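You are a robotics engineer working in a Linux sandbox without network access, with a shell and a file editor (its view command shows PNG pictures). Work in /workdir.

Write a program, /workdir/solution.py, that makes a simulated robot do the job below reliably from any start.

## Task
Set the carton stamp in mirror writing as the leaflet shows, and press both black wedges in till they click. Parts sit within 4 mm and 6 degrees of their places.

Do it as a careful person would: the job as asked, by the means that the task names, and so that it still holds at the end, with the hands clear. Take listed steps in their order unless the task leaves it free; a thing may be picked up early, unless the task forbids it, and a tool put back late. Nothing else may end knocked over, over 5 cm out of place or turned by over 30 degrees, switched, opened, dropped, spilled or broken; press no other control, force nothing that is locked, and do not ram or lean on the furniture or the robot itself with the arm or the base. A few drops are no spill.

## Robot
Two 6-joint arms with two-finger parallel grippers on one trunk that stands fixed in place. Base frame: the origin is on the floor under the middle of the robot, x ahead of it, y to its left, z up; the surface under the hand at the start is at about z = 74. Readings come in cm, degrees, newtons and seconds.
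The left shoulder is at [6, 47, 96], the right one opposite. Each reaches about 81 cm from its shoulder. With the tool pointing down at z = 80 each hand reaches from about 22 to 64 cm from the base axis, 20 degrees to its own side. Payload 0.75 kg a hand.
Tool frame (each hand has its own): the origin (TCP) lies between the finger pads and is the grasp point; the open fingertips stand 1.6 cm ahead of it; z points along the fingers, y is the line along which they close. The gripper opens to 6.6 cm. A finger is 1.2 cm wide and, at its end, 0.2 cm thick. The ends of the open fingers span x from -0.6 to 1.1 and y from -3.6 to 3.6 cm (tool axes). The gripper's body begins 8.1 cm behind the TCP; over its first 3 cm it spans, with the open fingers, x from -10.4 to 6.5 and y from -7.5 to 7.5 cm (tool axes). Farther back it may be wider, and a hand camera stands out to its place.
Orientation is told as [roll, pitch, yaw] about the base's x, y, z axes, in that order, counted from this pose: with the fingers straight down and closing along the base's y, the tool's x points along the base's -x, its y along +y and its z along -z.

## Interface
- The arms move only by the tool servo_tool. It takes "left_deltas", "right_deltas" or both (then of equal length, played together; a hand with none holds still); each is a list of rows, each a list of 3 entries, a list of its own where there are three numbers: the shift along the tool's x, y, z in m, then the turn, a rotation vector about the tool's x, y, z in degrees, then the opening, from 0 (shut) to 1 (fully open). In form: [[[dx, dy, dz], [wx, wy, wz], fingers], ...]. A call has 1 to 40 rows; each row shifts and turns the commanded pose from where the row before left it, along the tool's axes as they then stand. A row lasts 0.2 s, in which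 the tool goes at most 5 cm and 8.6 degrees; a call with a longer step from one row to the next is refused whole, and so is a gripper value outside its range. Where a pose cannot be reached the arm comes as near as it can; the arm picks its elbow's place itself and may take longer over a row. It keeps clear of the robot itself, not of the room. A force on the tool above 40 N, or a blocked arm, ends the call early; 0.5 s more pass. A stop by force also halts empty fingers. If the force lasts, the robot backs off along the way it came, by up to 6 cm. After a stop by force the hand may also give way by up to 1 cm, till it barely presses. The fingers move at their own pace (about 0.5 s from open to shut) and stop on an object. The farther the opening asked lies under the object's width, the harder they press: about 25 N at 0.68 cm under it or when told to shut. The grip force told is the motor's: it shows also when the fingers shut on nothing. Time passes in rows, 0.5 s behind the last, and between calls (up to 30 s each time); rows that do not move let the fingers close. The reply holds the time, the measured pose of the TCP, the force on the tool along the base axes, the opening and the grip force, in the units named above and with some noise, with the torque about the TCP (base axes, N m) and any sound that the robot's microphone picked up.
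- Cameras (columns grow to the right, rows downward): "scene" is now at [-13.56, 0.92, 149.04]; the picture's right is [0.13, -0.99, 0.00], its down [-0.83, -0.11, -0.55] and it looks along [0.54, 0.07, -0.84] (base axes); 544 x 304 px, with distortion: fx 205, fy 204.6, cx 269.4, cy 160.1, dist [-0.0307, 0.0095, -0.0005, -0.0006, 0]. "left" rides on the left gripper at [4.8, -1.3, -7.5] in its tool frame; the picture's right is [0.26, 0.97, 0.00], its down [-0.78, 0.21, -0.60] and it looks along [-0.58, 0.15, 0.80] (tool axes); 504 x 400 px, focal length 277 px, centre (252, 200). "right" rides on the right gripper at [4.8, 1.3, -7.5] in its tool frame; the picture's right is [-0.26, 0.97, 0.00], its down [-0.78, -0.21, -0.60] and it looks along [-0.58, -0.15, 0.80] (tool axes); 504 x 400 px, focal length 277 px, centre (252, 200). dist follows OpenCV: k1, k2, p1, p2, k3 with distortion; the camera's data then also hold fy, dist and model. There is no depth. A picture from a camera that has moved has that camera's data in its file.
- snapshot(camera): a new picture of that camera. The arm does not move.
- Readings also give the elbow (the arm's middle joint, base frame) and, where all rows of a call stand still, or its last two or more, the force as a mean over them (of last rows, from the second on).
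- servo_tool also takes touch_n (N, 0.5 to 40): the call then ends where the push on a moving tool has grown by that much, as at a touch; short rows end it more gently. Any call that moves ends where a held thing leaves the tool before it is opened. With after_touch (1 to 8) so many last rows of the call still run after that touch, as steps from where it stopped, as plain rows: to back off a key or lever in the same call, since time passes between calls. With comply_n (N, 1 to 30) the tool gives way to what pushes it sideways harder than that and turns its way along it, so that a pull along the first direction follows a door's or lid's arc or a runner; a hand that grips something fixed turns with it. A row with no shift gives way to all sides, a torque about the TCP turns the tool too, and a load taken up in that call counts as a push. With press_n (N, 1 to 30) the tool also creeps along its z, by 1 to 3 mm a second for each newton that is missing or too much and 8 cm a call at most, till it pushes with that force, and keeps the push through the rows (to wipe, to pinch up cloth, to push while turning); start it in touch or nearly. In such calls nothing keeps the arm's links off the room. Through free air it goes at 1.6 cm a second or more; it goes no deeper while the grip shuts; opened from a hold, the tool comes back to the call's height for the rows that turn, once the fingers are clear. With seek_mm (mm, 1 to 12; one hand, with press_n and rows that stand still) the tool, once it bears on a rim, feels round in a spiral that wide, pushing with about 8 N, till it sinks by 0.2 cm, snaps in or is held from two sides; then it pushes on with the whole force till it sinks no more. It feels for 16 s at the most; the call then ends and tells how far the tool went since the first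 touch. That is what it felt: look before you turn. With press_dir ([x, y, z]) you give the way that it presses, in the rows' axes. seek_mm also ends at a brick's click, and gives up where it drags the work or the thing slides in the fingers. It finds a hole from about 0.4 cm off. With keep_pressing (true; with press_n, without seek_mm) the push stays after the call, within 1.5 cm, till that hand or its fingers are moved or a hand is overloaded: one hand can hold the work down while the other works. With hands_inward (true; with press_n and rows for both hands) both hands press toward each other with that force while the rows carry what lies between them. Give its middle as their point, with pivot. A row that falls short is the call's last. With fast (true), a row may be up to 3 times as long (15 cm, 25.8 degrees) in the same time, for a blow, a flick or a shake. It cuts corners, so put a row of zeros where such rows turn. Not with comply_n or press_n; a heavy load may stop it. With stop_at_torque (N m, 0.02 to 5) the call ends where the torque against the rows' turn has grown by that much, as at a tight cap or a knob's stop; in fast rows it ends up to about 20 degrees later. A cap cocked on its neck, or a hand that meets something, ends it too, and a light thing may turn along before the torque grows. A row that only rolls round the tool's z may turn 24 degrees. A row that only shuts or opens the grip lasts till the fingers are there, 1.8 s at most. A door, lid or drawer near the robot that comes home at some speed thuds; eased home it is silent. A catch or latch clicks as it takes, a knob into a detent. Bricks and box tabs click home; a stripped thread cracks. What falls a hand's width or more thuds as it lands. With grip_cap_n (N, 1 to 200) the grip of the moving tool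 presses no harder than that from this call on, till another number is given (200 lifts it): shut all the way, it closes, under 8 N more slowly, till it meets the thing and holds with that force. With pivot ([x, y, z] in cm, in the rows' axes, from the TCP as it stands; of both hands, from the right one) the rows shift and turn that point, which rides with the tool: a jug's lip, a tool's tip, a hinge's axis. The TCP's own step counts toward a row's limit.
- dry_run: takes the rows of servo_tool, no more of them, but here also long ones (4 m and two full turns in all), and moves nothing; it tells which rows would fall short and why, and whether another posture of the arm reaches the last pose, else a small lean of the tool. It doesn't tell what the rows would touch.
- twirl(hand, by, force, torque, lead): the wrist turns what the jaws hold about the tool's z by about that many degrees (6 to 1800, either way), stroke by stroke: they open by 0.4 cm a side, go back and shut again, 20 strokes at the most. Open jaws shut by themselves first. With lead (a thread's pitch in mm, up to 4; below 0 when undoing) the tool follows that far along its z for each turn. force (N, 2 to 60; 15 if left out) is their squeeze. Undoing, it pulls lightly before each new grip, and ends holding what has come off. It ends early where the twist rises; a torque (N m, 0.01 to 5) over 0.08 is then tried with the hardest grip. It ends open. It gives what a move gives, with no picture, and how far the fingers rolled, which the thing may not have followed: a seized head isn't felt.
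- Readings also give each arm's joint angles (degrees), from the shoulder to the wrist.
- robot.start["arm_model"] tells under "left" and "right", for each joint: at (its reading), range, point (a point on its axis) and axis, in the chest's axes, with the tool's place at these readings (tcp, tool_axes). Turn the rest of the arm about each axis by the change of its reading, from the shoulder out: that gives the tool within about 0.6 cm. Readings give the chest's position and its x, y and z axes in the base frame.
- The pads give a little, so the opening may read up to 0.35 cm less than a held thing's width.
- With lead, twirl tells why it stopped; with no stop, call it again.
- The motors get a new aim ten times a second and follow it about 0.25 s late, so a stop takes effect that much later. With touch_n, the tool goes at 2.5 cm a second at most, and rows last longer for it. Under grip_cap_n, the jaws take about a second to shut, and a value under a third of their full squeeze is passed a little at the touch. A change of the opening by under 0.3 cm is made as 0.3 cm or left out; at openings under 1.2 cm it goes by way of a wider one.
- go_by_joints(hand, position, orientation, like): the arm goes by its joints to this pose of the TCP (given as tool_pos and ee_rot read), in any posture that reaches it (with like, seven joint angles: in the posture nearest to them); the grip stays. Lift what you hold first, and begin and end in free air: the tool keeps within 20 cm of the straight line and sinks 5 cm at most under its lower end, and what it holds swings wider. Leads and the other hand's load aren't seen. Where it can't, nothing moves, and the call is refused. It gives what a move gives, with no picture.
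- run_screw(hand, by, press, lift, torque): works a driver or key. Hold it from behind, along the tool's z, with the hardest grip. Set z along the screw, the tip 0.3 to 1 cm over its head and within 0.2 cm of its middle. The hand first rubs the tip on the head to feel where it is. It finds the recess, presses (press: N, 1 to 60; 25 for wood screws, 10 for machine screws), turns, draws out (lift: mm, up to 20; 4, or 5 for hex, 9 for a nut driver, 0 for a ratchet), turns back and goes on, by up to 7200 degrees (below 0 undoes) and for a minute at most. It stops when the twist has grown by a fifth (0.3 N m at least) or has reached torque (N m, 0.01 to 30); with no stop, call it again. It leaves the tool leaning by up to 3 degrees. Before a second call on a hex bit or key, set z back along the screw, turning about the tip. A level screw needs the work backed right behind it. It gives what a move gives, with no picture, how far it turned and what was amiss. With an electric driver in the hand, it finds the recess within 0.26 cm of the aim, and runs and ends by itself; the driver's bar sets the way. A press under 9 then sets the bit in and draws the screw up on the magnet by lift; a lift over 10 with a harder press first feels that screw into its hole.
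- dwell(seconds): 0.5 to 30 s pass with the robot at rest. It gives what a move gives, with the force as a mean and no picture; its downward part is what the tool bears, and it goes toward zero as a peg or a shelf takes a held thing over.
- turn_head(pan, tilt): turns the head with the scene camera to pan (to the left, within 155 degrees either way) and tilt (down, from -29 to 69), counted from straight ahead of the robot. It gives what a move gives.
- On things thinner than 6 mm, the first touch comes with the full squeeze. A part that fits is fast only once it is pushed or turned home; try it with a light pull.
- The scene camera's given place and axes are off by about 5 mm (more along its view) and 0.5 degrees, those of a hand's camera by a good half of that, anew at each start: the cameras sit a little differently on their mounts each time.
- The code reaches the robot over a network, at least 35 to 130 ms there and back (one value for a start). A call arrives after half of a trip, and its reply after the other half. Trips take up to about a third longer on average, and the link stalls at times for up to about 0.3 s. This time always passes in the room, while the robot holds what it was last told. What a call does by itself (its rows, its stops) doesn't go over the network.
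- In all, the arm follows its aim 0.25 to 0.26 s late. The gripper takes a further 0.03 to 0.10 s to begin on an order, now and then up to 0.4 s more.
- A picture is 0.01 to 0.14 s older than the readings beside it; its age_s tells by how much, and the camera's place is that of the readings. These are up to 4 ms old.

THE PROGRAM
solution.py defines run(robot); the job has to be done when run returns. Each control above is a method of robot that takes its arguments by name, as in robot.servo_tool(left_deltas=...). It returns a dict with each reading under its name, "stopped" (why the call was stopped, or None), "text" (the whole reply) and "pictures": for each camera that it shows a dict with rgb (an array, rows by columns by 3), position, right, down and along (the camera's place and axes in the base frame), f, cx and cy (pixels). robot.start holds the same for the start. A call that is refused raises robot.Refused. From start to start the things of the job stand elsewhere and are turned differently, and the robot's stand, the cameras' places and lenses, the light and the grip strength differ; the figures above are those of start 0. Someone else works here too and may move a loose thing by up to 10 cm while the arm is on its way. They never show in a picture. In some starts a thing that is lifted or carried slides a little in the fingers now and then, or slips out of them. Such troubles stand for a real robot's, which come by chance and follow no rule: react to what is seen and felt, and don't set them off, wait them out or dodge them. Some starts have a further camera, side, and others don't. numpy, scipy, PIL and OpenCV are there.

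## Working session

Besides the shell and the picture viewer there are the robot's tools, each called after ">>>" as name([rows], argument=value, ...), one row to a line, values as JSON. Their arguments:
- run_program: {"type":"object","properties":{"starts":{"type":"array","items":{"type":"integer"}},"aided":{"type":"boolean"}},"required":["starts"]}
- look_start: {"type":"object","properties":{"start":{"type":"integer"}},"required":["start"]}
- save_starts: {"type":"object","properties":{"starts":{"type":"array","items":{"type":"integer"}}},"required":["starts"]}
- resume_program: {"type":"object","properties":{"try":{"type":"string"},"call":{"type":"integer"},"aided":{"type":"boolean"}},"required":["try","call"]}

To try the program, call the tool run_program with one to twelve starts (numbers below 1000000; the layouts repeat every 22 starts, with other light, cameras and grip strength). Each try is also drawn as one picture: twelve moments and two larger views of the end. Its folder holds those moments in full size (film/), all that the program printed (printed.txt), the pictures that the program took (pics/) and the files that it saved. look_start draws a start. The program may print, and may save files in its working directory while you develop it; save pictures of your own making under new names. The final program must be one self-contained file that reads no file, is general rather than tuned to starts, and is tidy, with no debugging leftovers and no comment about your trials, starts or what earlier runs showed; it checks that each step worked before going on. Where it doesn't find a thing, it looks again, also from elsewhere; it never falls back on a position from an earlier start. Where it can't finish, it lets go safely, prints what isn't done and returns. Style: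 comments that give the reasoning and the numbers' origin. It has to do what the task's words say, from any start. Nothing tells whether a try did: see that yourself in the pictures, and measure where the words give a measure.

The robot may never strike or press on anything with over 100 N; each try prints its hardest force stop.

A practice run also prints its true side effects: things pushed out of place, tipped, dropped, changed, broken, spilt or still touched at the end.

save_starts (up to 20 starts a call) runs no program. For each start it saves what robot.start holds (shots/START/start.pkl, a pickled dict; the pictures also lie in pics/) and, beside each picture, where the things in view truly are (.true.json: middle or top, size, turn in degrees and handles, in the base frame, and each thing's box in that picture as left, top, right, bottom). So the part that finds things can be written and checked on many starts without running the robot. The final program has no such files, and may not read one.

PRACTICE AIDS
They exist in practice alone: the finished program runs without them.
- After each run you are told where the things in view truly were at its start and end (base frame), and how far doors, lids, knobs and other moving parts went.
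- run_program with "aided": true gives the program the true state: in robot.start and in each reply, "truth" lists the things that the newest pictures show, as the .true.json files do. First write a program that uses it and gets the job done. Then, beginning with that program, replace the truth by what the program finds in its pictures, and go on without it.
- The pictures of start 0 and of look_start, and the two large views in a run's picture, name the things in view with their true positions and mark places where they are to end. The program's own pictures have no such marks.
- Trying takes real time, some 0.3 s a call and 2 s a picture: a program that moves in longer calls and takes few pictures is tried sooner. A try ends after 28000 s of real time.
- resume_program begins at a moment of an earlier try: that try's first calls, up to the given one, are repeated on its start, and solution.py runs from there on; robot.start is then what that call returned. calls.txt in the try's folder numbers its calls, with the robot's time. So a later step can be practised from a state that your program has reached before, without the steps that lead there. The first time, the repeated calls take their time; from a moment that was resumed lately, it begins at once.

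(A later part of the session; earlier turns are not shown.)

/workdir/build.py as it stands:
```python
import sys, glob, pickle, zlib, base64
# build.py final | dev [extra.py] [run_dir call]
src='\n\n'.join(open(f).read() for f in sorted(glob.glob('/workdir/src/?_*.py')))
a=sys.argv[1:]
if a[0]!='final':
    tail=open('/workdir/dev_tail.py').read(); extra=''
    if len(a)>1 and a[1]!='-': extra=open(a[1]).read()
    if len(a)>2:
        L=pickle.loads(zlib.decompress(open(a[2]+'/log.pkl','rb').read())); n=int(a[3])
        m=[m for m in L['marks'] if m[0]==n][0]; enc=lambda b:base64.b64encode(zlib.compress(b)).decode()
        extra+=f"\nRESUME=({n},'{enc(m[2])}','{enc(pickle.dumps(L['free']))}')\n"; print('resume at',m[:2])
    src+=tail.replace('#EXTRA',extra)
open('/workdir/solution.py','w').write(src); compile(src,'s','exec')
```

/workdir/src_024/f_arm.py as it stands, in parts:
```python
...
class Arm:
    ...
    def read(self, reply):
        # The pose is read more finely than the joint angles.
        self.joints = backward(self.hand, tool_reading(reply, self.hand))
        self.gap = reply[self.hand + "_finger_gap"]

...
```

```bash
cd /workdir && cat src/b_things.py src/c_view.py
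```

```text
# ---------------------------------------------------------------------------------------------
# The things of the job. Sizes are measured in close pictures. A thing's own frame lies in the
# middle of its box, with z up as it stands in the stamp; a block's y points to its letter's top.
# ---------------------------------------------------------------------------------------------
TABLE_TOP = 74.0
WORK_AREA = np.array([[20, -57], [80, 57]])  # the table top in front of the robot's platform
TABLE, WOOD, RED, GREY, BLACK, HIDDEN = range(6)  # what a pixel shows
RELIEF = 0.3  # a letter stands this high on its block
GLYPH_CELL = 0.02  # a sign is rastered in 201 x 201 cells, which cover the block's 4 cm
NEAR, FAR = 24, 48  # from these distances a letter's strokes show 6 px and 3 px wide

# The chase's x points away from the robot and its y to the left, away from the yellow bar.
CHASE_TOP, CHASE_FLOOR = 1.2, 0.1
ROW_X = (3.27, -3.27)  # middles of the far and the near channel
ROW_WIDTH, ROW_END = 4.1, 10.0

# The rows in the leaflet's order, each from the yellow bar to the left: seen from the robot it
# reads FRAGILE over an arrow, GLASS and a goblet, in mirror writing.
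ORDER = (["F", "R", "A", "G", "I", "L", "E", "wedge"],
         ["arrow", "G", "L", "A", "S", "S", "goblet", "wedge"])


def in_channel(points, margin=0.0):
    """Whether points, given in the chase's frame, lie over one of its channels."""
    return ((np.abs(np.abs(points[..., X]) - ROW_X[0]) < ROW_WIDTH / 2 + margin)
            & (np.abs(points[..., Y]) < ROW_END + margin))


def bar(x0, x1, y0, y1):
    return np.array([(x0, y0), (x1, y0), (x1, y1), (x0, y1)])


def arc(x, y, rx, ry, start, end):
    """A curved stroke, 0.5 wide like all strokes, along an ellipse."""
    angle = np.radians(np.linspace(start, end, 40))
    outer, inner = (np.c_[x + (rx + d) * np.cos(angle), y + (ry + d) * np.sin(angle)]
                    for d in (0.25, -0.25))
    return np.vstack([outer, inner[::-1]])


# Each block's width, and its mirrored sign as polygons on its top.
BLOCKS = {
    "F": (2.4, [bar(0.45, 0.95, -1.55, 1.55), bar(-0.95, 0.95, 1.05, 1.55),
                bar(-0.57, 0.5, -0.25, 0.25)]),
    "R": (2.8, [bar(0.65, 1.15, -1.55, 1.55), bar(-0.15, 0.7, 1.05, 1.55),
                bar(-0.15, 0.7, -0.25, 0.25), arc(-0.15, 0.65, 0.68, 0.65, 90, 270),
                [(-0.45, -0.2), (0.1, -0.2), (-0.6, -1.55), (-1.15, -1.55)]]),
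    "A": (3.2, [[(-1.35, -1.55), (-0.35, 1.55), (0, 1.55), (0, 0.85), (-0.8, -1.55)],
                [(1.35, -1.55), (0.35, 1.55), (0, 1.55), (0, 0.85), (0.8, -1.55)],
                bar(-0.7, 0.7, -0.9, -0.4)]),
    "G": (3.0, [arc(0, 0, 1.0, 1.3, 130, -180), bar(-1.25, 0, -0.35, 0.15)]),
    "I": (1.4, [bar(-0.25, 0.25, -1.55, 1.55)]),
    "L": (2.2, [bar(0.35, 0.85, -1.55, 1.55), bar(-0.85, 0.85, -1.55, -1.05)]),
    "E": (2.6, [bar(0.55, 1.05, -1.55, 1.55), bar(-1.05, 1.05, 1.05, 1.55),
                bar(-0.63, 0.6, -0.25, 0.25), bar(-1.05, 1.05, -1.55, -1.05)]),
    "S": (2.7, [arc(0, 0.65, 0.85, 0.65, 150, -90), arc(0, -0.65, 0.85, 0.65, 330, 90)]),
    "arrow": (1.8, [[(0, 1.55), (0.68, 0.3), (-0.68, 0.3)], bar(-0.25, 0.25, -0.95, 0.35),
                    bar(-0.65, 0.65, -1.55, -1.15)]),
    "goblet": (2.0, [[(-0.75, 1.55), (-0.75, 0.65), (-0.65, 0.25), (-0.4, -0.05), (0, -0.2),
                      (0.4, -0.05), (0.65, 0.25), (0.75, 0.65), (0.75, 1.55)],
                     bar(-0.14, 0.14, -1.3, 0), bar(-0.55, 0.55, -1.55, -1.2)]),
}
EITHER_WAY_ROUND = ("I", "S", "wedge")  # these look the same after a half turn


def box(low, high):
    return np.array(list(itertools.product(*zip(low, high))), float)


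def along_edge(start, end, spacing):
    """Points on an edge, clear of its corners, and its direction at each of them."""
    length = np.linalg.norm(end - start)
    share = np.linspace(0.12, length - 0.12, max(2, round(length / spacing)))[:, None] / length
    return start + share * (end - start), np.tile((end - start) / length, (len(share), 1))


def stack(rows):
    """Joins a list of tuples of arrays into one array for each place in the tuples."""
    return [np.concatenate(column) for column in zip(*rows)]


class Shape:
    """A convex body of one colour, with or without a red sign on its top."""

    def __init__(self, corners, colour, sign=(), spacing=0.25):
        self.corners, self.colour = corners, colour
        self.size = 2 * np.abs(corners).max(0)
        self.top = corners[:, Z].max()
        planes = np.unique(ConvexHull(corners).equations.round(6) + 0.0, axis=0)
        self.normals, self.offsets = planes[:, :3], -planes[:, 3]
        on_face = np.abs(corners @ self.normals.T - self.offsets) < 1e-3
        edges = []
        for a, b in itertools.combinations(range(len(corners)), 2):
            faces = np.flatnonzero(on_face[a] & on_face[b])
            if len(faces) == 2:
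                points, tangents = along_edge(corners[a], corners[b], spacing)
                edges.append((points, tangents, np.tile(self.normals[faces], (len(points), 1, 1))))
        self.edges = stack(edges)
        self.glyph = None
        if sign:
            self.draw(sign)

    def draw(self, sign):
        """Rasters the sign and samples its outline, leaving out the corners."""
        self.glyph = np.zeros((201, 201), np.uint8)
        for polygon in sign:
            cells = np.round((np.array(polygon) / GLYPH_CELL + 100) * 16).astype(np.int32)
            cv2.fillPoly(self.glyph, [cells], 1, shift=4)
        marks = []
        for line in cv2.findContours(self.glyph, cv2.RETR_LIST, cv2.CHAIN_APPROX_NONE)[0]:
            line = (line[:, 0] - 100) * GLYPH_CELL
            ahead, behind = np.roll(line, -6, 0), np.roll(line, 6, 0)
            keep = np.flatnonzero(np.linalg.norm(ahead + behind - 2 * line, axis=1) < 0.055)[::8]
            tangents = np.c_[ahead - behind, np.zeros(len(line))][keep]
            marks.append((np.c_[line[keep], np.full(len(keep), self.top)],
                          tangents / np.linalg.norm(tangents, axis=1, keepdims=True)))
        points, tangents = stack(marks)
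        outward = np.cross(tangents, [0, 0, 1])
        outward[self.inked(points + 0.06 * outward)] *= -1
        self.marks = points, tangents, outward

    def inked(self, points):
        cells = np.clip(points[..., :2] / GLYPH_CELL + 100.5, 0, 200).astype(int)
        return self.glyph[cells[..., Y], cells[..., X]] > 0

    def cast(self, poses, eye, rays):
        """For each pose and ray: how far the ray runs to the body (or inf), and what it meets."""
        origin = np.einsum("hji,hj->hi", poses[:, :3, :3], eye - poses[:, :3, 3])
        rays = (rays @ poses[:, :3, :3]).astype(np.float32)
        near, far = np.zeros(rays.shape[:2], np.float32), np.full(rays.shape[:2], 1e4, np.float32)
        with np.errstate(divide="ignore", invalid="ignore"):
            for normal, offset in zip(self.normals.astype(np.float32), self.offsets):
                slope = rays @ normal
                reach = (offset - origin @ normal).astype(np.float32)[:, None] / slope
                near = np.where(slope < 0, np.maximum(near, reach), near)
                far = np.where(slope > 0, np.minimum(far, reach), far)
        depth = np.where(near < far, near, np.inf)
        colour = np.full(depth.shape, self.colour)
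        if self.glyph is not None:
            # A ray is tried at the sign's foot and face and, for a view from the side, midway.
            origin, across = origin.astype(np.float32)[:, None], rays[..., :2]
            foot, face = ((self.top + height - origin[..., Z]) / (rays[..., Z] + 1e-9)
                          for height in (0.04, RELIEF))
            midway = -np.sum(origin[..., :2] * across, -1) / (np.sum(across**2, -1) + 1e-9)
            for reach in (foot, face, midway.clip(np.minimum(foot, face), np.maximum(foot, face))):
                red = ((reach > 0) & (reach < depth)
                       & self.inked(origin[..., :2] + reach[..., None] * across))
                depth, colour = np.where(red, reach, depth), np.where(red, RED, colour)
        return depth, colour

    def outline(self, eye):
        """The edges that show from eye: points, tangents, and directions away from the thing."""
        points, tangents, faces = self.edges
        facing = np.einsum("nfi,ni->nf", faces, eye - points) > 0
        rim = facing[:, 0] != facing[:, 1]
        lines = [(points[rim], tangents[rim], faces[rim].sum(1))]
        if self.glyph is not None and eye[Z] > self.top + 1:
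            # The sign's walls are red too: where one faces the eye, the red ends at its foot.
            points, tangents, outward = self.marks
            averted = np.sum(outward * (eye - points), 1, keepdims=True) < 0
            lines.append((points + averted * [0, 0, RELIEF], tangents, outward))
        return stack(lines)


SHAPES = {kind: Shape(box((-width / 2, -2, -1.25), (width / 2, 2, 1.25 - RELIEF)), WOOD, sign)
          for kind, (width, sign) in BLOCKS.items()}
# A wedge is 2.2 wide and 3.2 high; two chamfers narrow its foot to 1.5.
SHAPES["wedge"] = Shape(np.vstack([box((-1.1, -2, -0.75), (1.1, 2, 1.6)),
                                   box((-0.75, -2, -1.6), (0.75, 2, -1.6))[::2]]), BLACK)
SHAPES["chase"] = Shape(box((-6.9, -11.6, -CHASE_TOP), (6.9, 11.6, CHASE_TOP)), GREY, spacing=0.4)


def chase_marks():
    """Edges of the yellow bar and of the brass pads on which the wedges come to sit."""
    lines = []
    for corners, height in [(bar(-5.53, 5.53, -11.58, -10.41), CHASE_TOP),
                            (bar(1.9, 4.72, 8.16, 9.59), CHASE_FLOOR),
                            (bar(-4.72, -1.9, 8.16, 9.59), CHASE_FLOOR)]:
        corners = np.c_[corners, np.full(4, height)]
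        lines += [along_edge(corners[k - 1], corners[k], 0.3) for k in range(4)]
    points, tangents = stack(lines)
    return points, tangents, np.cross(tangents, [0, 0, 1])


CHASE_MARKS = chase_marks()


def resting_ways(kind):
    """The part's poses on a level top at z = 0, upright first."""
    ways = np.array([turn(X, 0), turn(Y, 90), turn(Y, -90), turn(X, 90), turn(X, -90),
                     turn(X, 180)])
    ways[:, Z, 3] = np.abs(ways[:, Z, :3]) @ SHAPES[kind].size / 2
    return ways


class Thing:
    """A part or the chase, and where it is believed to be."""

    def __init__(self, kind, pose):
        self.kind, self.pose = kind, pose
        self.read_from = np.inf  # from how near a block's sign was read
        self.lead = 0.0  # by how much a wedge's pose has beaten the other ways that it may lie
        self.sights = []  # the directions from which it has been inspected
        self.awkward = None  # whether the filled chase would put it out of reach, once known
        self.pushes = 0  # how often it has been pushed along its row, or pressed in vain
        self.home = False  # pushed along its row, or pressed in

    @property
    def doubtful(self):
        """Whether a further look may change what it is; three from different sides must do."""
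        sure = self.lead >= 1 if self.kind == "wedge" else self.read_from < NEAR
        return not sure and len(self.sights) < 3

    @property
    def shape(self):
        return SHAPES[self.kind]

    @property
    def place(self):
        return self.pose[:3, 3]
# ---------------------------------------------------------------------------------------------
# Pictures of the hand cameras. A thing is first matched by the colours that it would show, and
# its pose is then fitted to its edges, which are found to a fraction of a pixel.
# ---------------------------------------------------------------------------------------------
FINGERTIP = np.array([0.35, 0, 1.6])  # the middle of the fingers' ends, in the tool frame

# How well a pixel's colour (column) agrees with the expected one (row). Shadow makes the chase
# dark and gloss makes a wedge grey, so those two agree in part. Red counts double, because it
# alone tells blocks of like size apart.
AGREEMENT = np.array([[1, 0, 0, 0, 0, 0], [0, 1, 0, 0.2, 0.2, 0], [0, 0, 2, 0, 0, 0],
                      [0, 0, 0, 1, 0.6, 0], [0, 0, 0, 0.6, 1, 0]])


def in_area(points):
    return np.all((points[..., :2] > WORK_AREA[0]) & (points[..., :2] < WORK_AREA[1]), -1)


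def finger_corners(gap, side, depth, front, back, inner, outer):
    """A finger's cross-section at some depth behind its end."""
    return [(x, side * (gap / 2 + y), FINGERTIP[Z] - depth)
            for x in (front, back) for y in (inner, outer)]


def finger_hulls(gap):
    """Convex pieces that enclose the fingers, which widen from their ends like pyramids."""
    # Cross-sections as the hand cameras show them: depth, front, back, inner and outer face.
    sections = [(0, 0.82, -0.13, 0, 0.32), (5, 1.87, -1.88, 0.3, 2.6), (7.6, 3.6, -3.2, 0.3, 4.5)]
    return [np.array(finger_corners(gap, side, *sections[k])
                     + finger_corners(gap, side, *sections[k + 1]))
            for side in (-1, 1) for k in (0, 1)]


def finger_edges(gap):
    """The three edges of each finger that the hand's own camera sees against the room."""
    lines = []
    for side in (-1, 1):
        front, back = np.array([0.82, gap / 2, 1.6]), np.array([-0.13, gap / 2, 1.6])
        flank = front + [0, 0.32, 0]
        for start, end, outward in [(flank, flank + [0.53, 1.0, -2.5], (1, 1, 1)),
                                    (front, back, (0, -1, 1)),
                                    (back, back + [-1.22, 0.35, -3.5], (-1, -1, 0))]:
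            points, tangents = along_edge(start, end, 0.2)
            lines.append([rows * [1, side, 1] for rows in
                          (points, tangents, np.tile(outward, (len(points), 1)))])
    return stack(lines)


def chroma(rgb):
    """Log ratios red/green and green/blue, which do not change with light and shadow."""
    smooth = cv2.GaussianBlur(rgb.astype(np.float32), (0, 0), 0.8) + 4
    return (np.log(smooth[..., 0] / smooth[..., 1]), np.log(smooth[..., 1] / smooth[..., 2]),
            smooth.mean(2))


def table_colour(rgb):
    """Chroma and brightness of the table, the least red thing in sight: a white balance."""
    channels = chroma(rgb)
    teal = channels[0] < np.percentile(channels[0], 15) + 0.12
    return [float(np.median(channel[teal])) for channel in channels]


def camera_pose(picture):
    axes = np.c_[picture["right"], picture["down"], picture["along"]]
    pose = shift(*picture["position"])
    pose[:3, :3] = Rotation.from_matrix(axes).as_matrix()
    return pose


def sample(image, pixels):
    pixels = pixels.astype(np.float32)
    return cv2.remap(image, pixels[..., 0], pixels[..., 1], cv2.INTER_LINEAR,
                     borderMode=cv2.BORDER_REPLICATE)


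class View:
    """One picture, with the pose of its camera and a colour class for each pixel."""

    def __init__(self, picture, camera, table):
        self.rgb, self.camera = picture["rgb"].astype(np.float32), camera
        self.focal = picture["f"]
        self.centre = np.array([picture["cx"], picture["cy"]]) - 0.5
        warm, yellow, bright = chroma(picture["rgb"])
        warm, yellow = warm - table[0], yellow - table[1]
        teal = warm < 0.2
        level = np.median(bright[teal]) if teal.mean() > 0.05 else table[2]
        # Shade is lit by the teal table, and looks the cooler the deeper it is.
        light = np.log(bright / level)
        evened = warm - 0.12 * light + 0.5 * np.clip(-1 - light, 0, None)
        # Against the table, (warm, yellow) is about (0.4, 0.1) for grey and black, (0.57, 0.33)
        # for wood, (1.4, 0.3) for red and (0.6, 1) for brass; the limits lie halfway between.
        wood = (yellow > np.where(bright > level, 0.13, 0.24)) & (bright > level / 3)
        self.colours = np.select([evened < 0.21, yellow > 0.62, warm > 0.95, wood],
                                 [TABLE, GREY, RED, WOOD], BLACK).astype(np.uint8)
        self.blackness = warm + 0.5 * yellow - 0.1 * light
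        # Each kind of edge is looked for in a feature that falls across it, from inside out.
        self.features = {"warm": evened, "yellow": 0.5 * yellow, "dark": -0.4 * light,
                         "black": evened * np.isin(self.colours, (TABLE, BLACK))}

    def tell_chase(self, chase):
        """Parts the chase's grey from black, which is darker and, in any light, less blue."""
        over = np.zeros(self.colours.shape, np.uint8)
        self.fill(over, carry(chase.pose, chase.shape.corners), 1, 4)
        over = (over > 0) & (self.colours == BLACK)
        if over.any():
            # By this measure a wedge lies 0.15 above the chase, and a shadow on it 0.06.
            black = cv2.GaussianBlur(self.blackness, (0, 0), 1)
            grey = over & (black < np.percentile(black[over], 35) + 0.105)
            self.colours[grey], self.features["black"][grey] = GREY, 0

    @property
    def eye(self):
        return self.camera[:3, 3]

    def pixels(self, points):
        local = (points - self.eye) @ self.camera[:3, :3]
        return local[..., :2] / np.maximum(local[..., 2:], 0.3) * self.focal + self.centre

    def rays(self, pixels):
        local = np.c_[(pixels - self.centre) / self.focal, np.ones(len(pixels))]
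        return local @ self.camera[:3, :3].T

    def on_level(self, pixels, height):
        rays = self.rays(pixels)
        return self.eye + rays * (height - self.eye[Z]) / np.minimum(rays[:, Z:], -1e-3)

    def fill(self, image, points, value, margin):
        hull = cv2.convexHull(self.pixels(points).round().astype(np.int32))
        cv2.fillConvexPoly(image, hull, value)
        cv2.polylines(image, [hull], True, value, 2 * margin + 1)

    def colour_at(self, pixels):
        column, row = np.moveaxis(pixels.round().astype(int), -1, 0)
        rows, columns = self.colours.shape
        inside = (row >= 0) & (row < rows) & (column >= 0) & (column < columns)
        return np.where(inside, self.colours[row * inside, column * inside], HIDDEN)

    def scene(self, things, pixels):
        """Depth and colour that these things, on the bare table, would give at the pixels."""
        rays = self.rays(pixels)
        depth, colour = np.full(len(rays), np.inf), np.full(len(rays), TABLE)
        for thing in things:
            corners = self.pixels(carry(thing.pose, thing.shape.corners))
            if np.any(corners.min(0) > pixels.max(0)) or np.any(corners.max(0) < pixels.min(0)):
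                continue
            near, shown = (rows[0] for rows in thing.shape.cast(thing.pose[None], self.eye, rays))
            if thing.kind == "chase":
                near = self.into_channels(thing, rays, near)
            colour, depth = np.where(near < depth, shown, colour), np.minimum(near, depth)
        return depth, colour

    def into_channels(self, chase, rays, depth):
        """Rays that meet the chase's box over a channel run on to its floor."""
        met = carry(inverse(chase.pose), self.eye + np.minimum(depth, 1e3)[:, None] * rays)
        return depth + in_channel(met) * (CHASE_TOP - CHASE_FLOOR) / np.abs(rays[:, Z])

    def edges(self, points, tangents, outward, feature, reach):
        """Looks across each expected edge, up to reach pixels, for a fall of the feature.

        Returns which were found, where, and the edges' outward normals in the picture.
        """
        expected = self.pixels(points)
        normals = (self.pixels(points + 0.01 * tangents) - expected)[:, ::-1] * [1, -1]
        normals /= np.linalg.norm(normals, axis=1, keepdims=True) + 1e-9
        normals *= np.sign(np.sum((self.pixels(points + 0.01 * outward) - expected) * normals, 1,
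                                  keepdims=True))

        def across(image, offsets):
            return sample(image, expected[:, None] + normals[:, None] * offsets[..., None])

        # An edge is blurred over 3 px. Nearer falls are preferred, and 0.1 is well over the grain.
        offsets = np.arange(-reach - 1.5, reach + 1.6, 0.5)
        profile = across(self.features[feature], offsets[None])
        fall, offsets = profile[:, :-6] - profile[:, 6:], offsets[3:-3]
        best = np.argmax(fall * (1 - 0.4 * (offsets / reach)**2), 1)
        offset, found = offsets[best], fall[np.arange(len(best)), best] > 0.1
        for _ in range(2):
            # The edge lies where the colours on its two sides are mixed half and half.
            colours = across(self.rgb, offset[:, None] + np.arange(-2.5, 2.6, 0.5))
            inner, outer = colours[:, :2].mean(1)[:, None], colours[:, -2:].mean(1)[:, None]
            share = (np.sum((colours - outer) * (inner - outer), 2)
                     / (np.sum((inner - outer)**2, 2) + 1e-6))
            offset = offset + 3.5 * (np.clip(share[:, 2:-2], -0.1, 1.1).mean(1) - 0.5)
        seen = expected + normals * offset[:, None]
        for side in (-3, 3):
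            found &= self.colour_at(seen + side * normals) != HIDDEN
        return found, seen, normals

    def slopes(self, points, normals):
        """How far each point moves along its normal in the picture for 1 cm along x, y and z."""
        local = (points - self.eye) @ self.camera[:3, :3]
        inward = np.sum(normals * local[:, :2], 1) / local[:, Z]
        return (np.c_[normals, -inward] * self.focal / local[:, Z:]) @ self.camera[:3, :3].T


def displaced(pose, six, axes):
    """The pose shifted along and turned about the given axes, which run through its middle."""
    six = np.atleast_2d(six)
    moved = np.broadcast_to(pose, (len(six), 4, 4)).copy()
    spin = Rotation.from_rotvec(six[:, 3:] @ axes.T, degrees=True).as_matrix()
    moved[:, :3, :3] = spin @ moved[:, :3, :3]
    moved[:, :3, 3] += six[:, :3] @ axes.T
    return moved


class Patch:
    """Some hundred pixels round a place, against which poses of one thing are scored."""

    def __init__(self, view, points, others, count=700):
        corners = view.pixels(points)
        low, high = corners.min(0).clip(-150, 650), corners.max(0).clip(-150, 650)
        stride = max(1.0, np.sqrt(np.prod(high - low) / count))
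        self.random = np.random.default_rng(0)
        pixels = np.stack(grid(*(np.arange(a, b + stride, stride) for a, b in zip(low, high))), 1)
        self.pixels = (pixels + self.random.uniform(-0.5, 0.5, pixels.shape) * stride).round()
        self.eye, self.rays = view.eye, view.rays(self.pixels)
        self.seen = view.colour_at(self.pixels)
        self.depth, expected = view.scene(others, self.pixels)
        # Beyond the table there may be any colour, so none that is seen there proves a thing.
        known = np.isfinite(self.depth) | in_area(view.on_level(self.pixels, TABLE_TOP))
        self.explained = np.where(known | (self.seen == TABLE), AGREEMENT[expected, self.seen], 1)

    def render(self, shape, poses):
        depth, colour = shape.cast(poses, self.eye, self.rays)
        return np.isfinite(depth), (depth < self.depth) & (self.seen != HIDDEN), colour

    def gain(self, shape, poses):
        """How many more pixels are explained with the thing at each pose than without it."""
        _, shown, colour = self.render(shape, poses)
        return np.sum(shown * (AGREEMENT[colour, self.seen] - self.explained), 1)

    def judge(self, shape, pose):
        """The share of the thing that is in sight, and how well it matches there (0 to 1)."""
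        covered, shown, colour = (rows[0] for rows in self.render(shape, pose[None]))
        agrees = AGREEMENT[colour, self.seen] >= np.clip(self.explained, 0.5, 1)
        match = np.sum(shown & agrees) / max(1, shown.sum())
        # A sign that is in sight has to overlap the red too; blur costs a true one about 0.25.
        red, seen_red = shown & (colour == RED), shown & (self.seen == RED)
        if np.sum(red | seen_red) > 0.08 * shown.sum():
            match = min(match, 0.25 + np.sum(red & seen_red) / np.sum(red | seen_red))
        return shown.sum() / max(1, covered.sum()), match

    def search(self, shape, poses, slack, axes=np.eye(3), rounds=4, rest=lambda poses: poses):
        """Climbs from the best of the poses by random steps that start at slack and shrink."""
        gains = self.gain(shape, poses)
        for scale in np.geomspace(1, 0.15, rounds):
            best = np.argsort(-gains, kind="stable")[:3]
            steps = self.random.normal(size=(16 * len(best), 6)) * slack * scale
            tries = rest(displaced(np.repeat(poses[best], 16, 0), steps, axes))
            poses = np.concatenate([poses[best], tries])
            gains = np.r_[gains[best], self.gain(shape, tries)]
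        return poses[np.argmax(gains)], gains.max()


def measure(view, thing, others, reach):
    """A thing's edges in the view: model points, normals and the pixels where they were seen."""
    eye = carry(inverse(thing.pose), view.eye[None])[0]
    lines = [(*thing.shape.outline(eye), "black" if thing.kind == "wedge" else "warm")]
    if thing.kind == "chase":
        lines.append((*CHASE_MARKS, "yellow"))
    found = []
    for local, tangents, outward, feature in lines:
        points, axes = carry(thing.pose, local), thing.pose[:3, :3]
        good, seen, normals = view.edges(points, tangents @ axes.T, outward @ axes.T, feature,
                                         reach)
        distance = (points - view.eye) @ view.camera[:3, Z]
        blockers = others + [thing] * (feature == "yellow")
        for side in (-2, 2):
            depth, _ = view.scene(blockers, view.pixels(points) + side * normals)
            good &= (distance > 2) & (depth > distance - 0.4)
        found.append((local[good], normals[good], seen[good]))
    return stack(found)


def twist_slopes(slopes, points, centre, axes):
    """Pixel movement for shifts along (cm) and turns about (degrees) axes through centre."""
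    return np.c_[slopes @ axes, np.radians(np.cross(points - centre, slopes)) @ axes]


def misfit(view, thing, others):
    """Fits a resting thing to its edges; returns how far they still miss, on average in px^2."""
    anchor, change = thing.pose, np.zeros(6)
    prior = np.diag(1 / np.array([1, 1, 0.3, 1, 1, 10])**2)
    for reach in (6, 3, 3):
        local, normals, seen = measure(view, thing, others, reach)
        for _ in range(2):
            points = carry(thing.pose, local)
            miss = np.sum((seen - view.pixels(points)) * normals, 1)
            rows = twist_slopes(view.slopes(points, normals), points, thing.place, np.eye(3))
            weight = 1 / (1 + (2 * miss / reach)**2)
            change += np.linalg.solve(prior + rows.T @ (weight[:, None] * rows),
                                      rows.T @ (weight * miss) - prior @ change)
            thing.pose = displaced(anchor, change, np.eye(3))[0]
    thing.pose = displaced(anchor, change * (ON_TABLE > 0), np.eye(3))[0]
    # Up to 15 % of the edges may go unfound; each further one counts as a miss by 2 px.
    expected = thing.shape.outline(carry(inverse(anchor), view.eye[None])[0])[0]
    lost = max(0, 0.85 * len(expected) - len(miss))
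    return (np.minimum(miss**2, 4).sum() + 4 * lost + change @ prior @ change) / (len(miss) + lost)


def true_mount(picture, mount, gap, table):
    """The camera's pose on the hand, shifted till the fingers lie where the picture has them.

    Also returns the share of their edges that then fit within a pixel.
    """
    view, lines = View(picture, mount.copy(), table), finger_edges(gap)
    for reach in (20, 12, 6, 3, 3):
        good, seen, normals = view.edges(*lines, "dark", reach)
        points, seen, normals = lines[0][good], seen[good], normals[good]
        for _ in range(4):
            miss = np.sum((view.pixels(points) - seen) * normals, 1)
            slopes, weight = view.slopes(points, normals), 1 / (1 + (6 * miss / reach)**2)
            stiffness = 10.0  # a mount is off by some 0.3 cm
            view.camera[:3, 3] += np.linalg.solve(
                slopes.T @ (weight[:, None] * slopes) + stiffness * np.eye(3),
                slopes.T @ (weight * miss) - stiffness * (view.eye - mount[:3, 3]))
    return view.camera, np.sum(np.abs(miss) < 1) / len(good)
```

```bash
cd /workdir && cat src/d_world.py
```

```text
# ---------------------------------------------------------------------------------------------
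# What the robot knows. The hands truly lie up to 1 cm and 6 degrees from where they are read,
# so each picture also corrects a model of its arm: a Kalman filter whose state holds the errors
# of both arms and the pose of the chase, which serves as their common landmark.
# ---------------------------------------------------------------------------------------------
# An arm's errors and their likely sizes: an offset for each joint, sag of shoulder, elbow and
# wrist under their load, and a rest (shift and turn of the tool) that holds only nearby.
# Together they make up the millimetres and 2 to 6 degrees that the robot's description names.
ERROR_SIZE = np.array([0.7, 0.7, 1, 2, 2, 3] + [0.7, 0.7, 1] + [0.12] * 3 + [0.35] * 3)
ERRORS = {"left": slice(0, 15), "right": slice(15, 30)}
CHASE_STATE = slice(30, 33)  # x, y, heading

# How far a thing may lie from where it is expected, as shifts and turns.
ON_TABLE = np.array([1, 1, 0, 0, 0, 8])
ANYHOW = np.array([0.6, 0.6, 0.4, 12, 12, 12])
CHASE_SLACK = np.array([1.2, 1.2, 1, 0, 0, 3])
IN_CHASE = np.array([0.1, 0.6, 0, 0, 0, 1])
IN_HAND = np.array([0.4, 0.08, 0.4, 1.5, 7, 1.5])  # the jaws fix y and two of the turns


def joint_errors(errors, joints):
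    """By how much the true joint angles exceed their readings; sag goes with the links' levers."""
    upper = np.sin(np.radians(joints[..., 1] + ELBOW_KINK))
    fore = np.sin(np.radians(joints[..., 1] + joints[..., 2]))
    hand = forward("left", joints * [0, 1, 1, 1, 1, 0])[..., X, Z]
    load = np.stack([0 * upper, 0.5 * upper + 0.35 * fore + 0.15 * hand, 0.7 * fore + 0.3 * hand,
                     0 * upper, hand, 0 * upper], -1)
    return errors[:6] + load * [0, errors[6], errors[7], 0, errors[8], 0]


def reading_distance(view, block):
    """From how far a block's sign would show as small as it does in this slanting view."""
    away = view.eye - block.place
    distance, height = np.linalg.norm(away), away @ block.pose[:3, Z]
    return distance**2 / height if height > 0.45 * distance else np.inf


class World:
    def __init__(self):
        self.state = np.zeros(33)
        # Matched by its colours alone, the chase is first known to about 3 cm and 9 degrees.
        self.covariance = np.diag(np.r_[ERROR_SIZE, ERROR_SIZE, 3, 3, 9]**2)
        self.last_joints = {}
        self.oriented = set()  # the hands whose errors have been set right on the chase
        self.chase = None
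        self.loose = []  # parts that still have to be set
        self.rows = [[], []]  # parts that stand in the channels, from right to left
        self.held = None
        self.lost = []  # parts that have gone, as they were last seen
        self.strays = set()  # the kinds of the parts that have ever gone

    def things(self):
        things = [self.chase, self.held] + self.rows[0] + self.rows[1] + self.loose
        return [thing for thing in things if thing is not None]

    def tool(self, hand, joints, state=None):
        """Where the tool truly is when the joints read these angles."""
        errors = (self.state if state is None else state)[ERRORS[hand]]
        return forward(hand, joints + joint_errors(errors, joints)) @ nudge(errors[9:])

    def joints(self, hand, tool):
        """The joint readings at which the tool truly has this pose."""
        errors = self.state[ERRORS[hand]]
        true = backward(hand, tool @ inverse(nudge(errors[9:])))
        return true - joint_errors(errors, true - errors[:6])

    def arm_moved(self, hand, joints):
        """The local part of an arm's error fades as the arm leaves the place of its last look."""
        travel = np.abs(joints - self.last_joints.get(hand, joints)).sum()
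        self.last_joints[hand] = joints
        rest, keep = np.arange(33)[ERRORS[hand]][9:], 0.95 * np.exp(-travel / 60)
        fade = np.ones(33)
        fade[rest] = keep
        self.state *= fade
        self.covariance *= np.outer(fade, fade)
        self.covariance[rest, rest] += (1 - keep**2) * ERROR_SIZE[9:]**2

    def place_chase(self, x, y, angle):
        self.state[CHASE_STATE] = x, y, angle
        self.chase.pose = shift(x, y, TABLE_TOP + CHASE_TOP) @ turn(Z, angle)

    def fit(self, view, hand, joints, mount, free, reaches):
        """Fits the arm's errors, the chase and the free things to the edges in the view.

        free lists (thing, slack, axes, held); a held thing rides with the camera.
        """
        start, size = self.state.copy(), len(self.state)
        anchors = [inverse(view.camera) @ thing.pose if held else thing.pose
                   for thing, _, _, held in free]
        prior = np.zeros((size + 6 * len(free) + 1,) * 2)
        prior[:size, :size] = np.linalg.inv(self.covariance)
        # The last unknown is how far blur makes all edges seem to lie outward, in pixels.
        slacks = np.concatenate([slack for _, slack, _, _ in free] + [[0.3]])
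        prior[size:, size:] = np.diag(1 / np.maximum(slacks, 0.01)**2)
        camera = self.tool(hand, joints) @ mount
        camera_slopes = np.array([between(camera, self.tool(hand, joints, start + step) @ mount)
                                  for step in 0.01 * np.eye(size)]).T / 0.01
        # The fit begins with the likeliest errors that put the camera where the view has it.
        change, gain = np.zeros(len(prior)), self.covariance @ camera_slopes.T
        change[:size] = gain @ np.linalg.solve(camera_slopes @ gain, between(camera, view.camera))
        fitted = [thing for thing, _, _, _ in free] + [self.chase] * (self.chase is not None)
        present = self.things()
        for reach in reaches:
            edges = [measure(view, thing, [other for other in present if other is not thing], reach)
                     for thing in fitted]
            for _ in range(3):
                information, pull = prior.copy(), -prior @ change
                for k, (thing, (local, normals, seen)) in enumerate(zip(fitted, edges)):
                    points = carry(thing.pose, local)
                    miss = np.sum((seen - view.pixels(points)) * normals, 1) - change[-1]
                    slopes, rows = view.slopes(points, normals), np.zeros((len(miss), len(prior)))
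                    rows[:, -1] = 1
                    axes, held = free[k][2:] if k < len(free) else (np.eye(3), False)
                    own = twist_slopes(slopes, points, thing.place, axes)
                    if k < len(free):
                        rows[:, size + 6 * k:size + 6 * k + 6] = own
                    if not held:
                        rows[:, :size] = -twist_slopes(slopes, points, view.eye,
                                                       view.camera[:3, :3]) @ camera_slopes
                    if thing is self.chase:
                        rows[:, CHASE_STATE] = own[:, [0, 1, 5]]
                    # Edges count as good to 1 px, as neighbours err alike; strays count less.
                    weight = 1 / (1 + (4 * miss / reach)**2)
                    information += rows.T @ (weight[:, None] * rows)
                    pull += rows.T @ (weight * miss)
                change += np.linalg.solve(information, pull)
                self.state = start + change[:size]
                view.camera = self.tool(hand, joints) @ mount
                if self.chase is not None:
                    self.place_chase(*self.state[CHASE_STATE])
                for k, ((thing, _, axes, held), anchor) in enumerate(zip(free, anchors)):
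                    thing.pose = displaced(view.camera @ anchor if held else anchor,
                                           change[size + 6 * k:size + 6 * k + 6], axes)[0]
        self.covariance = np.linalg.inv(information)[:size, :size]

    def patch(self, view, thing, margin, count=700):
        corners = thing.shape.corners + margin * np.sign(thing.shape.corners)
        others = [other for other in self.things() if other is not thing]
        return Patch(view, carry(thing.pose, corners), others, count)

    def find_chase(self, view):
        """Looks for the chase anywhere near the middle of the table, about square to the robot."""
        shape = SHAPES["chase"]
        x, y, angle = grid(np.arange(40, 67, 2.0), np.arange(-18, 19, 2.0), [-20, -10, 0, 10, 20])
        area = box((33, -30, TABLE_TOP), (72, 30, TABLE_TOP))
        patch = Patch(view, area, [], 2500)
        patch.seen[~in_area(view.on_level(patch.pixels, TABLE_TOP))] = HIDDEN
        pose, _ = patch.search(shape, shift(x, y, TABLE_TOP + CHASE_TOP) @ turn(Z, angle),
                               ON_TABLE / 2)
        shown, match = patch.judge(shape, pose)
        if shown > 0.7 and match > 0.7:
            self.chase = Thing("chase", pose)
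            self.place_chase(*pose[:2, 3], heading(pose))

    def orient(self, view):
        """Moves the view's camera if the chase plainly shows elsewhere than expected."""
        chase = self.chase
        patch = self.patch(view, chase, 2.5, 1500)
        pose, gain = patch.search(chase.shape, chase.pose[None], CHASE_SLACK, rounds=6)
        # A gain of 6 % of its area is a shift of about 0.5 cm, beyond the reach of its edges' fit.
        area = patch.render(chase.shape, pose[None])[1].sum()
        if area > 200 and gain - patch.gain(chase.shape, chase.pose[None])[0] > 0.06 * area:
            view.camera = chase.pose @ inverse(pose) @ view.camera

    def over_chase(self, point, margin):
        if self.chase is None:
            return False
        local = carry(inverse(self.chase.pose), point[None])[0]
        return bool(np.all(np.abs(local[:2]) < self.chase.shape.size[:2] / 2 + margin))

    def resting(self, kind, eye):
        """A function that slides poses of a part along the line of sight till it is borne."""
        ground, points = Heights(self, self.loose), SHAPES[kind].edges[0][::2]
        # Rims count only from 0.4 cm inside their edges, as the poses are no better than that.
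        ground.exact = cv2.erode(ground.exact, np.ones((5, 5)))

        def rest(poses):
            sight = poses[:, :3, 3] - eye
            for way in (sight, sight, np.array([[0, 0, 1]])):
                fall = ground.clearance(poses, points, grown=False)[:, None]
                poses = shift(*(-fall * way / way[:, Z:]).T) @ poses
            return poses

        return rest

    def in_chase(self, part):
        return inverse(self.chase.pose) @ part.pose

    def left_face(self, part):
        """Where along its channel a part ends, in the chase's y."""
        return self.in_chase(part)[Y, 3] + part.shape.size[X] / 2

    def stands_in(self, part, row):
        """Whether a part stands in this channel as it should, within 0.35 cm and 6 degrees."""
        local = self.in_chase(part)
        facing = abs(local[X, Y]) if part.kind in EITHER_WAY_ROUND else local[X, Y]
        off = local[[X, Z], 3] - [ROW_X[row], CHASE_FLOOR + part.shape.size[Z] / 2]
        return min(facing, local[Z, Z]) > 0.994 and np.all(np.abs(off) < 0.35)

    def below_rim(self, part):
        """Whether both ends of a part are well down in a channel, so that it will fall level."""
        heights = carry(self.in_chase(part), part.shape.corners)[:, Z]
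        return all(heights[part.shape.corners[:, Y] * end > 0].min() < CHASE_TOP - 0.4
                   for end in (-1, 1))

    def settle(self, part, row, y):
        """Stands a part square in a channel, which leaves it free only along y."""
        half = 180 * (self.in_chase(part)[X, Y] < 0)
        part.pose = (self.chase.pose @ shift(ROW_X[row], y, CHASE_FLOOR + part.shape.size[Z] / 2)
                     @ turn(Z, half - 90))

    def slack(self, part):
        """In which ways a part is free: seated, level on the table (within 2 degrees), or not."""
        if part in self.rows[0] + self.rows[1]:
            return IN_CHASE
        level = np.abs(part.pose[Z, :3]).max() > 0.9995
        low = carry(part.pose, part.shape.corners)[:, Z].min() < TABLE_TOP + RELIEF + 0.1
        return ON_TABLE if level and low else ANYHOW

    def track_held(self, view, axes):
        """Finds the held part in the jaws. Returns its slack, which is small unless it has slid."""
        part = self.held
        if (view.eye - part.place)[Z] < 0.5 * np.linalg.norm(view.eye - part.place):
            return None  # seen against the room, it cannot be measured
        # With its ends hidden by the fingers, a plain wedge does not show how far away it is.
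        slack = IN_HAND * ([1, 1, 0.1, 1, 0.6, 1] if part.kind == "wedge" else 1)
        for spread in (1, 2.5):
            patch = self.patch(view, part, 0.8 * spread, 2000)
            pose, gain = patch.search(part.shape, part.pose[None], slack * spread / 1.5, axes, 6)
            shown, match = patch.judge(part.shape, pose)
            if shown > 0.2 and match > 0.75:
                area = patch.render(part.shape, pose[None])[1].sum()
                if gain - patch.gain(part.shape, part.pose[None])[0] < 0.05 * area:
                    return slack / 5
                part.pose = pose
                return slack
        return None

    def forget(self, part):
        for parts in (self.loose, *self.rows):
            if part in parts:
                parts.remove(part)
        if part is self.held:
            self.held = None
        self.lost.append(part)
        self.strays.add(part.kind)

    def track(self, view):
        """Finds the known parts again, and forgets loose ones that are plainly not there.

        A part that is there matches in some 90 % of its pixels, as only its blurred rim is lost.
        """
        found = []
        for part in self.rows[0] + self.rows[1] + self.loose:
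            distance = np.linalg.norm(part.place - view.eye)
            corners = view.pixels(carry(part.pose, part.shape.corners))
            if distance > FAR or np.mean(view.colour_at(corners) != HIDDEN) < 0.25:
                continue
            patch = self.patch(view, part, 1.0)
            pose, _ = patch.search(part.shape, part.pose[None], self.slack(part) / 2)
            shown, match = patch.judge(part.shape, pose)
            if shown > 0.45 and match > 0.7:
                part.pose = pose
                found.append(part)
                if part in self.loose and shown > 0.88:
                    self.read_again(view, patch, part, distance)
            elif part in self.loose:
                shown, match = patch.judge(part.shape, part.pose)
                if shown > 0.6 and match < 0.65:
                    self.forget(part)
        return found

    def read_again(self, view, patch, part, distance):
        """A nearer look may correct which block this is, or which way a wedge lies."""
        if part.kind == "wedge":
            self.weigh_wedge(view, part)
        elif part.pose[Z, Z] > 0.9:
            # A better view has the last word, and so has any near one that is not much worse.
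            if reading_distance(view, part) < np.clip(NEAR, *part.read_from * np.array([0.8, 1.3])):
                self.read_sign(view, patch, part)
        elif distance < NEAR:
            pixels = patch.pixels[patch.render(part.shape, part.pose[None])[1][0]]
            again = self.recognise(view, pixels, list(BLOCKS), part)
            if again is not None:
                part.kind, part.pose, part.read_from = again.kind, again.pose, again.read_from

    def read_sign(self, view, patch, part):
        """Tries every kind of block in an upright block's place, in each quarter turn."""
        poses = part.pose @ turn(Z, [0, 90, 180, 270])
        # Off the table, a wider block farther away looks alike; but only a stray can lie there.
        kinds = BLOCKS if self.slack(part) is ON_TABLE else {part.kind, *self.strays} - {"wedge"}
        rivals = sorted(kinds, key=lambda kind: -patch.gain(SHAPES[kind], poses).max())[:5]
        trials = {kind: patch.search(SHAPES[kind], poses, self.slack(part) / 4) for kind in rivals}
        part.kind = max(trials, key=lambda kind: trials[kind][1])
        part.pose = trials[part.kind][0]
        part.read_from = reading_distance(view, part)

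    def weigh_wedge(self, view, part):
        """Only its chamfers tell a wedge's foot, so each way it may lie is fitted to the edges."""
        if self.slack(part) is not ON_TABLE:
            return
        others = [other for other in self.things() if other is not part]
        patch, trials = self.patch(view, part, 1.0), []
        angles = np.arange(0, 180, 7.5)
        for way in resting_ways("wedge")[[0, 1, 3, 5]]:
            poses = shift(*part.place[:2], TABLE_TOP) @ turn(Z, angles) @ way
            gains = patch.gain(part.shape, poses)
            best = np.argmax(gains)
            second = np.argmax(np.where(np.abs(np.sin(np.radians(angles - angles[best]))) > 0.5,
                                        gains, -np.inf))
            halves = (0,) if abs(way[Z, Z]) > 0.5 else (0, 180)
            for k, half in itertools.product((best, second), halves):
                trial = Thing("wedge", displaced(poses[k], [0, 0, 0, 0, 0, half], np.eye(3))[0])
                trials.append((misfit(view, trial, others), trial.pose))

        def alike(one, other):
            return one[:3, Z] @ other[:3, Z] > 0.9 and abs(one[:3, Y] @ other[:3, Y]) > 0.9

        least, pose = min(trials, key=lambda trial: trial[0])
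        runner_up = min(miss for miss, other in trials if not alike(pose, other))
        lead = (runner_up - least) / (least + 0.1)
        if alike(pose, part.pose):
            part.pose, part.lead = pose, part.lead + lead
        else:
            if lead > part.lead:
                part.pose = pose
            part.lead = abs(part.lead - lead)

    def strange_blobs(self, view, colours):
        """Pixel lists of the patches of these colours that no known thing accounts for."""
        mask = np.isin(view.colours, colours).astype(np.uint8)
        for thing in self.things():
            if thing is not self.chase:
                view.fill(mask, carry(thing.pose, thing.shape.corners), 0, 2)
        mask = cv2.morphologyEx(mask, cv2.MORPH_OPEN, np.ones((5, 5), np.uint8))
        count, index = cv2.connectedComponents(mask)
        for label in range(1, count):
            pixels = np.argwhere(index == label)[:, ::-1].astype(float)
            place = view.on_level(pixels.mean(0)[None], TABLE_TOP + 1.1)[0]
            area = len(pixels) * ((place - view.eye) @ view.camera[:3, Z] / view.focal)**2
            cut_off = np.mean(view.colour_at(pixels[::5] + bar(-3, 3, -3, 3)[:, None]) == HIDDEN)
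            # A part covers 3.5 to 25 cm^2. One that a finger or the border cuts off has to wait.
            if (in_area(place) and np.linalg.norm(place - view.eye) < FAR and 2.5 < area < 50
                    and cut_off < 0.02):
                yield pixels

    def guesses(self, view, patch, middle, kinds, fallen):
        """Ever bolder lists of (kind, pose, gain), for a blob with its middle at this pixel.

        Parts rest as they were laid out. Only a fallen one may lie on another face, or askew.
        """
        rest = {kind: self.resting(kind, view.eye) for kind in kinds}
        for candidates, faces in ((kinds, [int(kinds == ["wedge"])]), (fallen, range(6))):
            starts = []
            for kind, face in itertools.product(candidates, faces):
                way = resting_ways(kind)[face]
                x, y, _ = view.on_level(middle, TABLE_TOP + way[Z, 3] - 0.1)[0]
                poses = shift(x, y, TABLE_TOP) @ turn(Z, np.arange(0, 360, 10)) @ way
                # Where the chase is, nothing can lie on the table.
                poses = poses[rest[kind](poses)[:, Z, 3] < poses[:, Z, 3] + 0.5]
                gains = patch.gain(SHAPES[kind], poses)
                starts += [(gains[k], kind, poses[k]) for k in np.argsort(-gains)[:2]]
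            starts.sort(key=lambda start: -start[0])
            yield [(kind, *patch.search(SHAPES[kind], pose[None], ON_TABLE / 4, rounds=5))
                   for _, kind, pose in starts[:5 + len(faces)]]
        poses = np.tile(shift(*view.on_level(middle, TABLE_TOP + 3)[0]), (1500, 1, 1))
        poses[:, :3, :3] = Rotation.random(len(poses), patch.random).as_matrix()
        rested = {kind: rest[kind](poses) for kind in fallen}
        yield [(kind, *patch.search(SHAPES[kind], pose[None], ANYHOW, rounds=9, rest=rest[kind]))
               for kind, poses in rested.items()
               for pose in poses[np.argsort(-patch.gain(SHAPES[kind], poses))[:12]]]

    def recognise(self, view, pixels, kinds, instead=None):
        """The part that explains a blob, if one of these kinds does."""
        middle = pixels.mean(0)[None]
        place = view.on_level(middle, TABLE_TOP + 1.1)[0]
        on_chase = self.over_chase(view.on_level(middle, TABLE_TOP + 3)[0], 1.5)
        patch = Patch(view, place + box((-2.9, -2.9, -1.2), (2.9, 2.9, 2.5 + 2 * on_chase)),
                      [thing for thing in self.things() if thing is not instead], 1100)
        fallen = [kind for kind in kinds if (kind in self.strays and self.count(kind) < 0)
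                  or (instead is not None and kind == instead.kind)]
        trials = []
        if instead is not None:
            # Many poses of a plain box look alike, so the known one is given a small lead.
            gain = patch.gain(instead.shape, instead.pose[None])[0]
            trials.append((instead.kind, instead.pose, 1.02 * gain))
        for guesses in self.guesses(view, patch, middle, kinds, fallen):
            trials += guesses
            if not guesses:
                continue
            part = Thing(*max(trials, key=lambda trial: trial[2])[:2])
            if part.kind != "wedge" and part.pose[Z, Z] > 0.9:
                self.read_sign(view, patch, part)
            shown, match = patch.judge(part.shape, part.pose)
            depth, _ = part.shape.cast(part.pose[None], view.eye, view.rays(pixels[::3]))
            if shown > 0.7 and match > 0.78 and np.isfinite(depth).mean() > 0.85:
                part.read_from = reading_distance(view, part)
                return part
        return None

    def count(self, kind):
        """How many more parts of this kind are known than the leaflet asks for."""
        return (sum(thing.kind == kind for thing in self.things())
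                - (ORDER[0] + ORDER[1]).count(kind))

    def all_known(self):
        return len(self.things()) > len(ORDER[0] + ORDER[1])

    def discover(self, view):
        """Adds the parts that the view shows for the first time, as long as any is missing."""
        found = []
        for colours, kinds in (((WOOD, RED), list(BLOCKS)), ((BLACK,), ["wedge"])):
            if all(self.count(kind) >= 0 for kind in kinds):
                continue
            for pixels in self.strange_blobs(view, colours):
                part = self.recognise(view, pixels, kinds)
                if part is not None:
                    self.loose.append(part)
                    found.append(part)
                    # If it has only been misjudged, it needs no new looks from the same sides.
                    for old in self.lost:
                        if np.linalg.norm(old.place - part.place) < 2:
                            part.sights = old.sights
                    if part.kind == "wedge":
                        self.weigh_wedge(view, part)
        return found

    def take_in(self, view, hand, joints, mount):
        """Updates everything from one picture. Returns the parts that were seen in it."""
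        if self.chase is None:
            self.find_chase(view)
        if self.chase is not None:
            # The chase alone first sets the camera right; its edges count in the fit below.
            # At a hand's first look they may lie 5 degrees off, which is 24 px.
            reaches = (12, 6) if hand in self.oriented else (24, 12, 6)
            self.oriented.add(hand)
            covariance, camera = self.covariance, view.camera
            self.orient(view)
            self.fit(view, hand, joints, mount, [], reaches)
            self.covariance = covariance
            if self.held is not None:
                self.held.pose = view.camera @ inverse(camera) @ self.held.pose
            view.tell_chase(self.chase)
        # The tool's axes, turned about y till z runs along the camera's sight to the fingertips.
        axes = (view.camera @ inverse(mount) @ turn(Y, -26))[:3, :3]
        slack = None if self.held is None else self.track_held(view, axes)
        free = [] if slack is None else [(self.held, slack, axes, True)]
        parts = self.track(view) + self.discover(view)
        free += [(part, 2 * self.slack(part), np.eye(3), False) for part in parts]
        self.fit(view, hand, joints, mount, free, (6, 3, 2))
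        for part in parts:
            if self.slack(part) is ANYHOW:
                part.pose = self.resting(part.kind, view.eye)(part.pose[None])[0]
        for row, seated in enumerate(self.rows):
            for part in seated:
                self.settle(part, row, self.in_chase(part)[Y, 3])
        return [part for part, _, _, _ in free]
```

```bash
cd /workdir && awk 'length>100' src/*.py; python build.py dev - && python - <<'E'
import ast,re,glob
src='\n\n'.join(open(f).read() for f in sorted(glob.glob('/workdir/src/?_*.py')))
t=ast.parse(src)
names=set()
for n in ast.walk(t):
    if isinstance(n,(ast.FunctionDef,ast.ClassDef)): names.add(n.name)
    if isinstance(n,ast.Name) and isinstance(n.ctx,ast.Store): names.add(n.id)
    if isinstance(n,ast.Attribute) and isinstance(n.ctx,ast.Store): names.add(n.attr)
    if isinstance(n,ast.arg): names.add(n.arg)
for n in sorted(names):
    if len(re.findall(r'\b'+re.escape(n)+r'\b',src))<2: print('unused',n)
E
```

```text
(no output)
```

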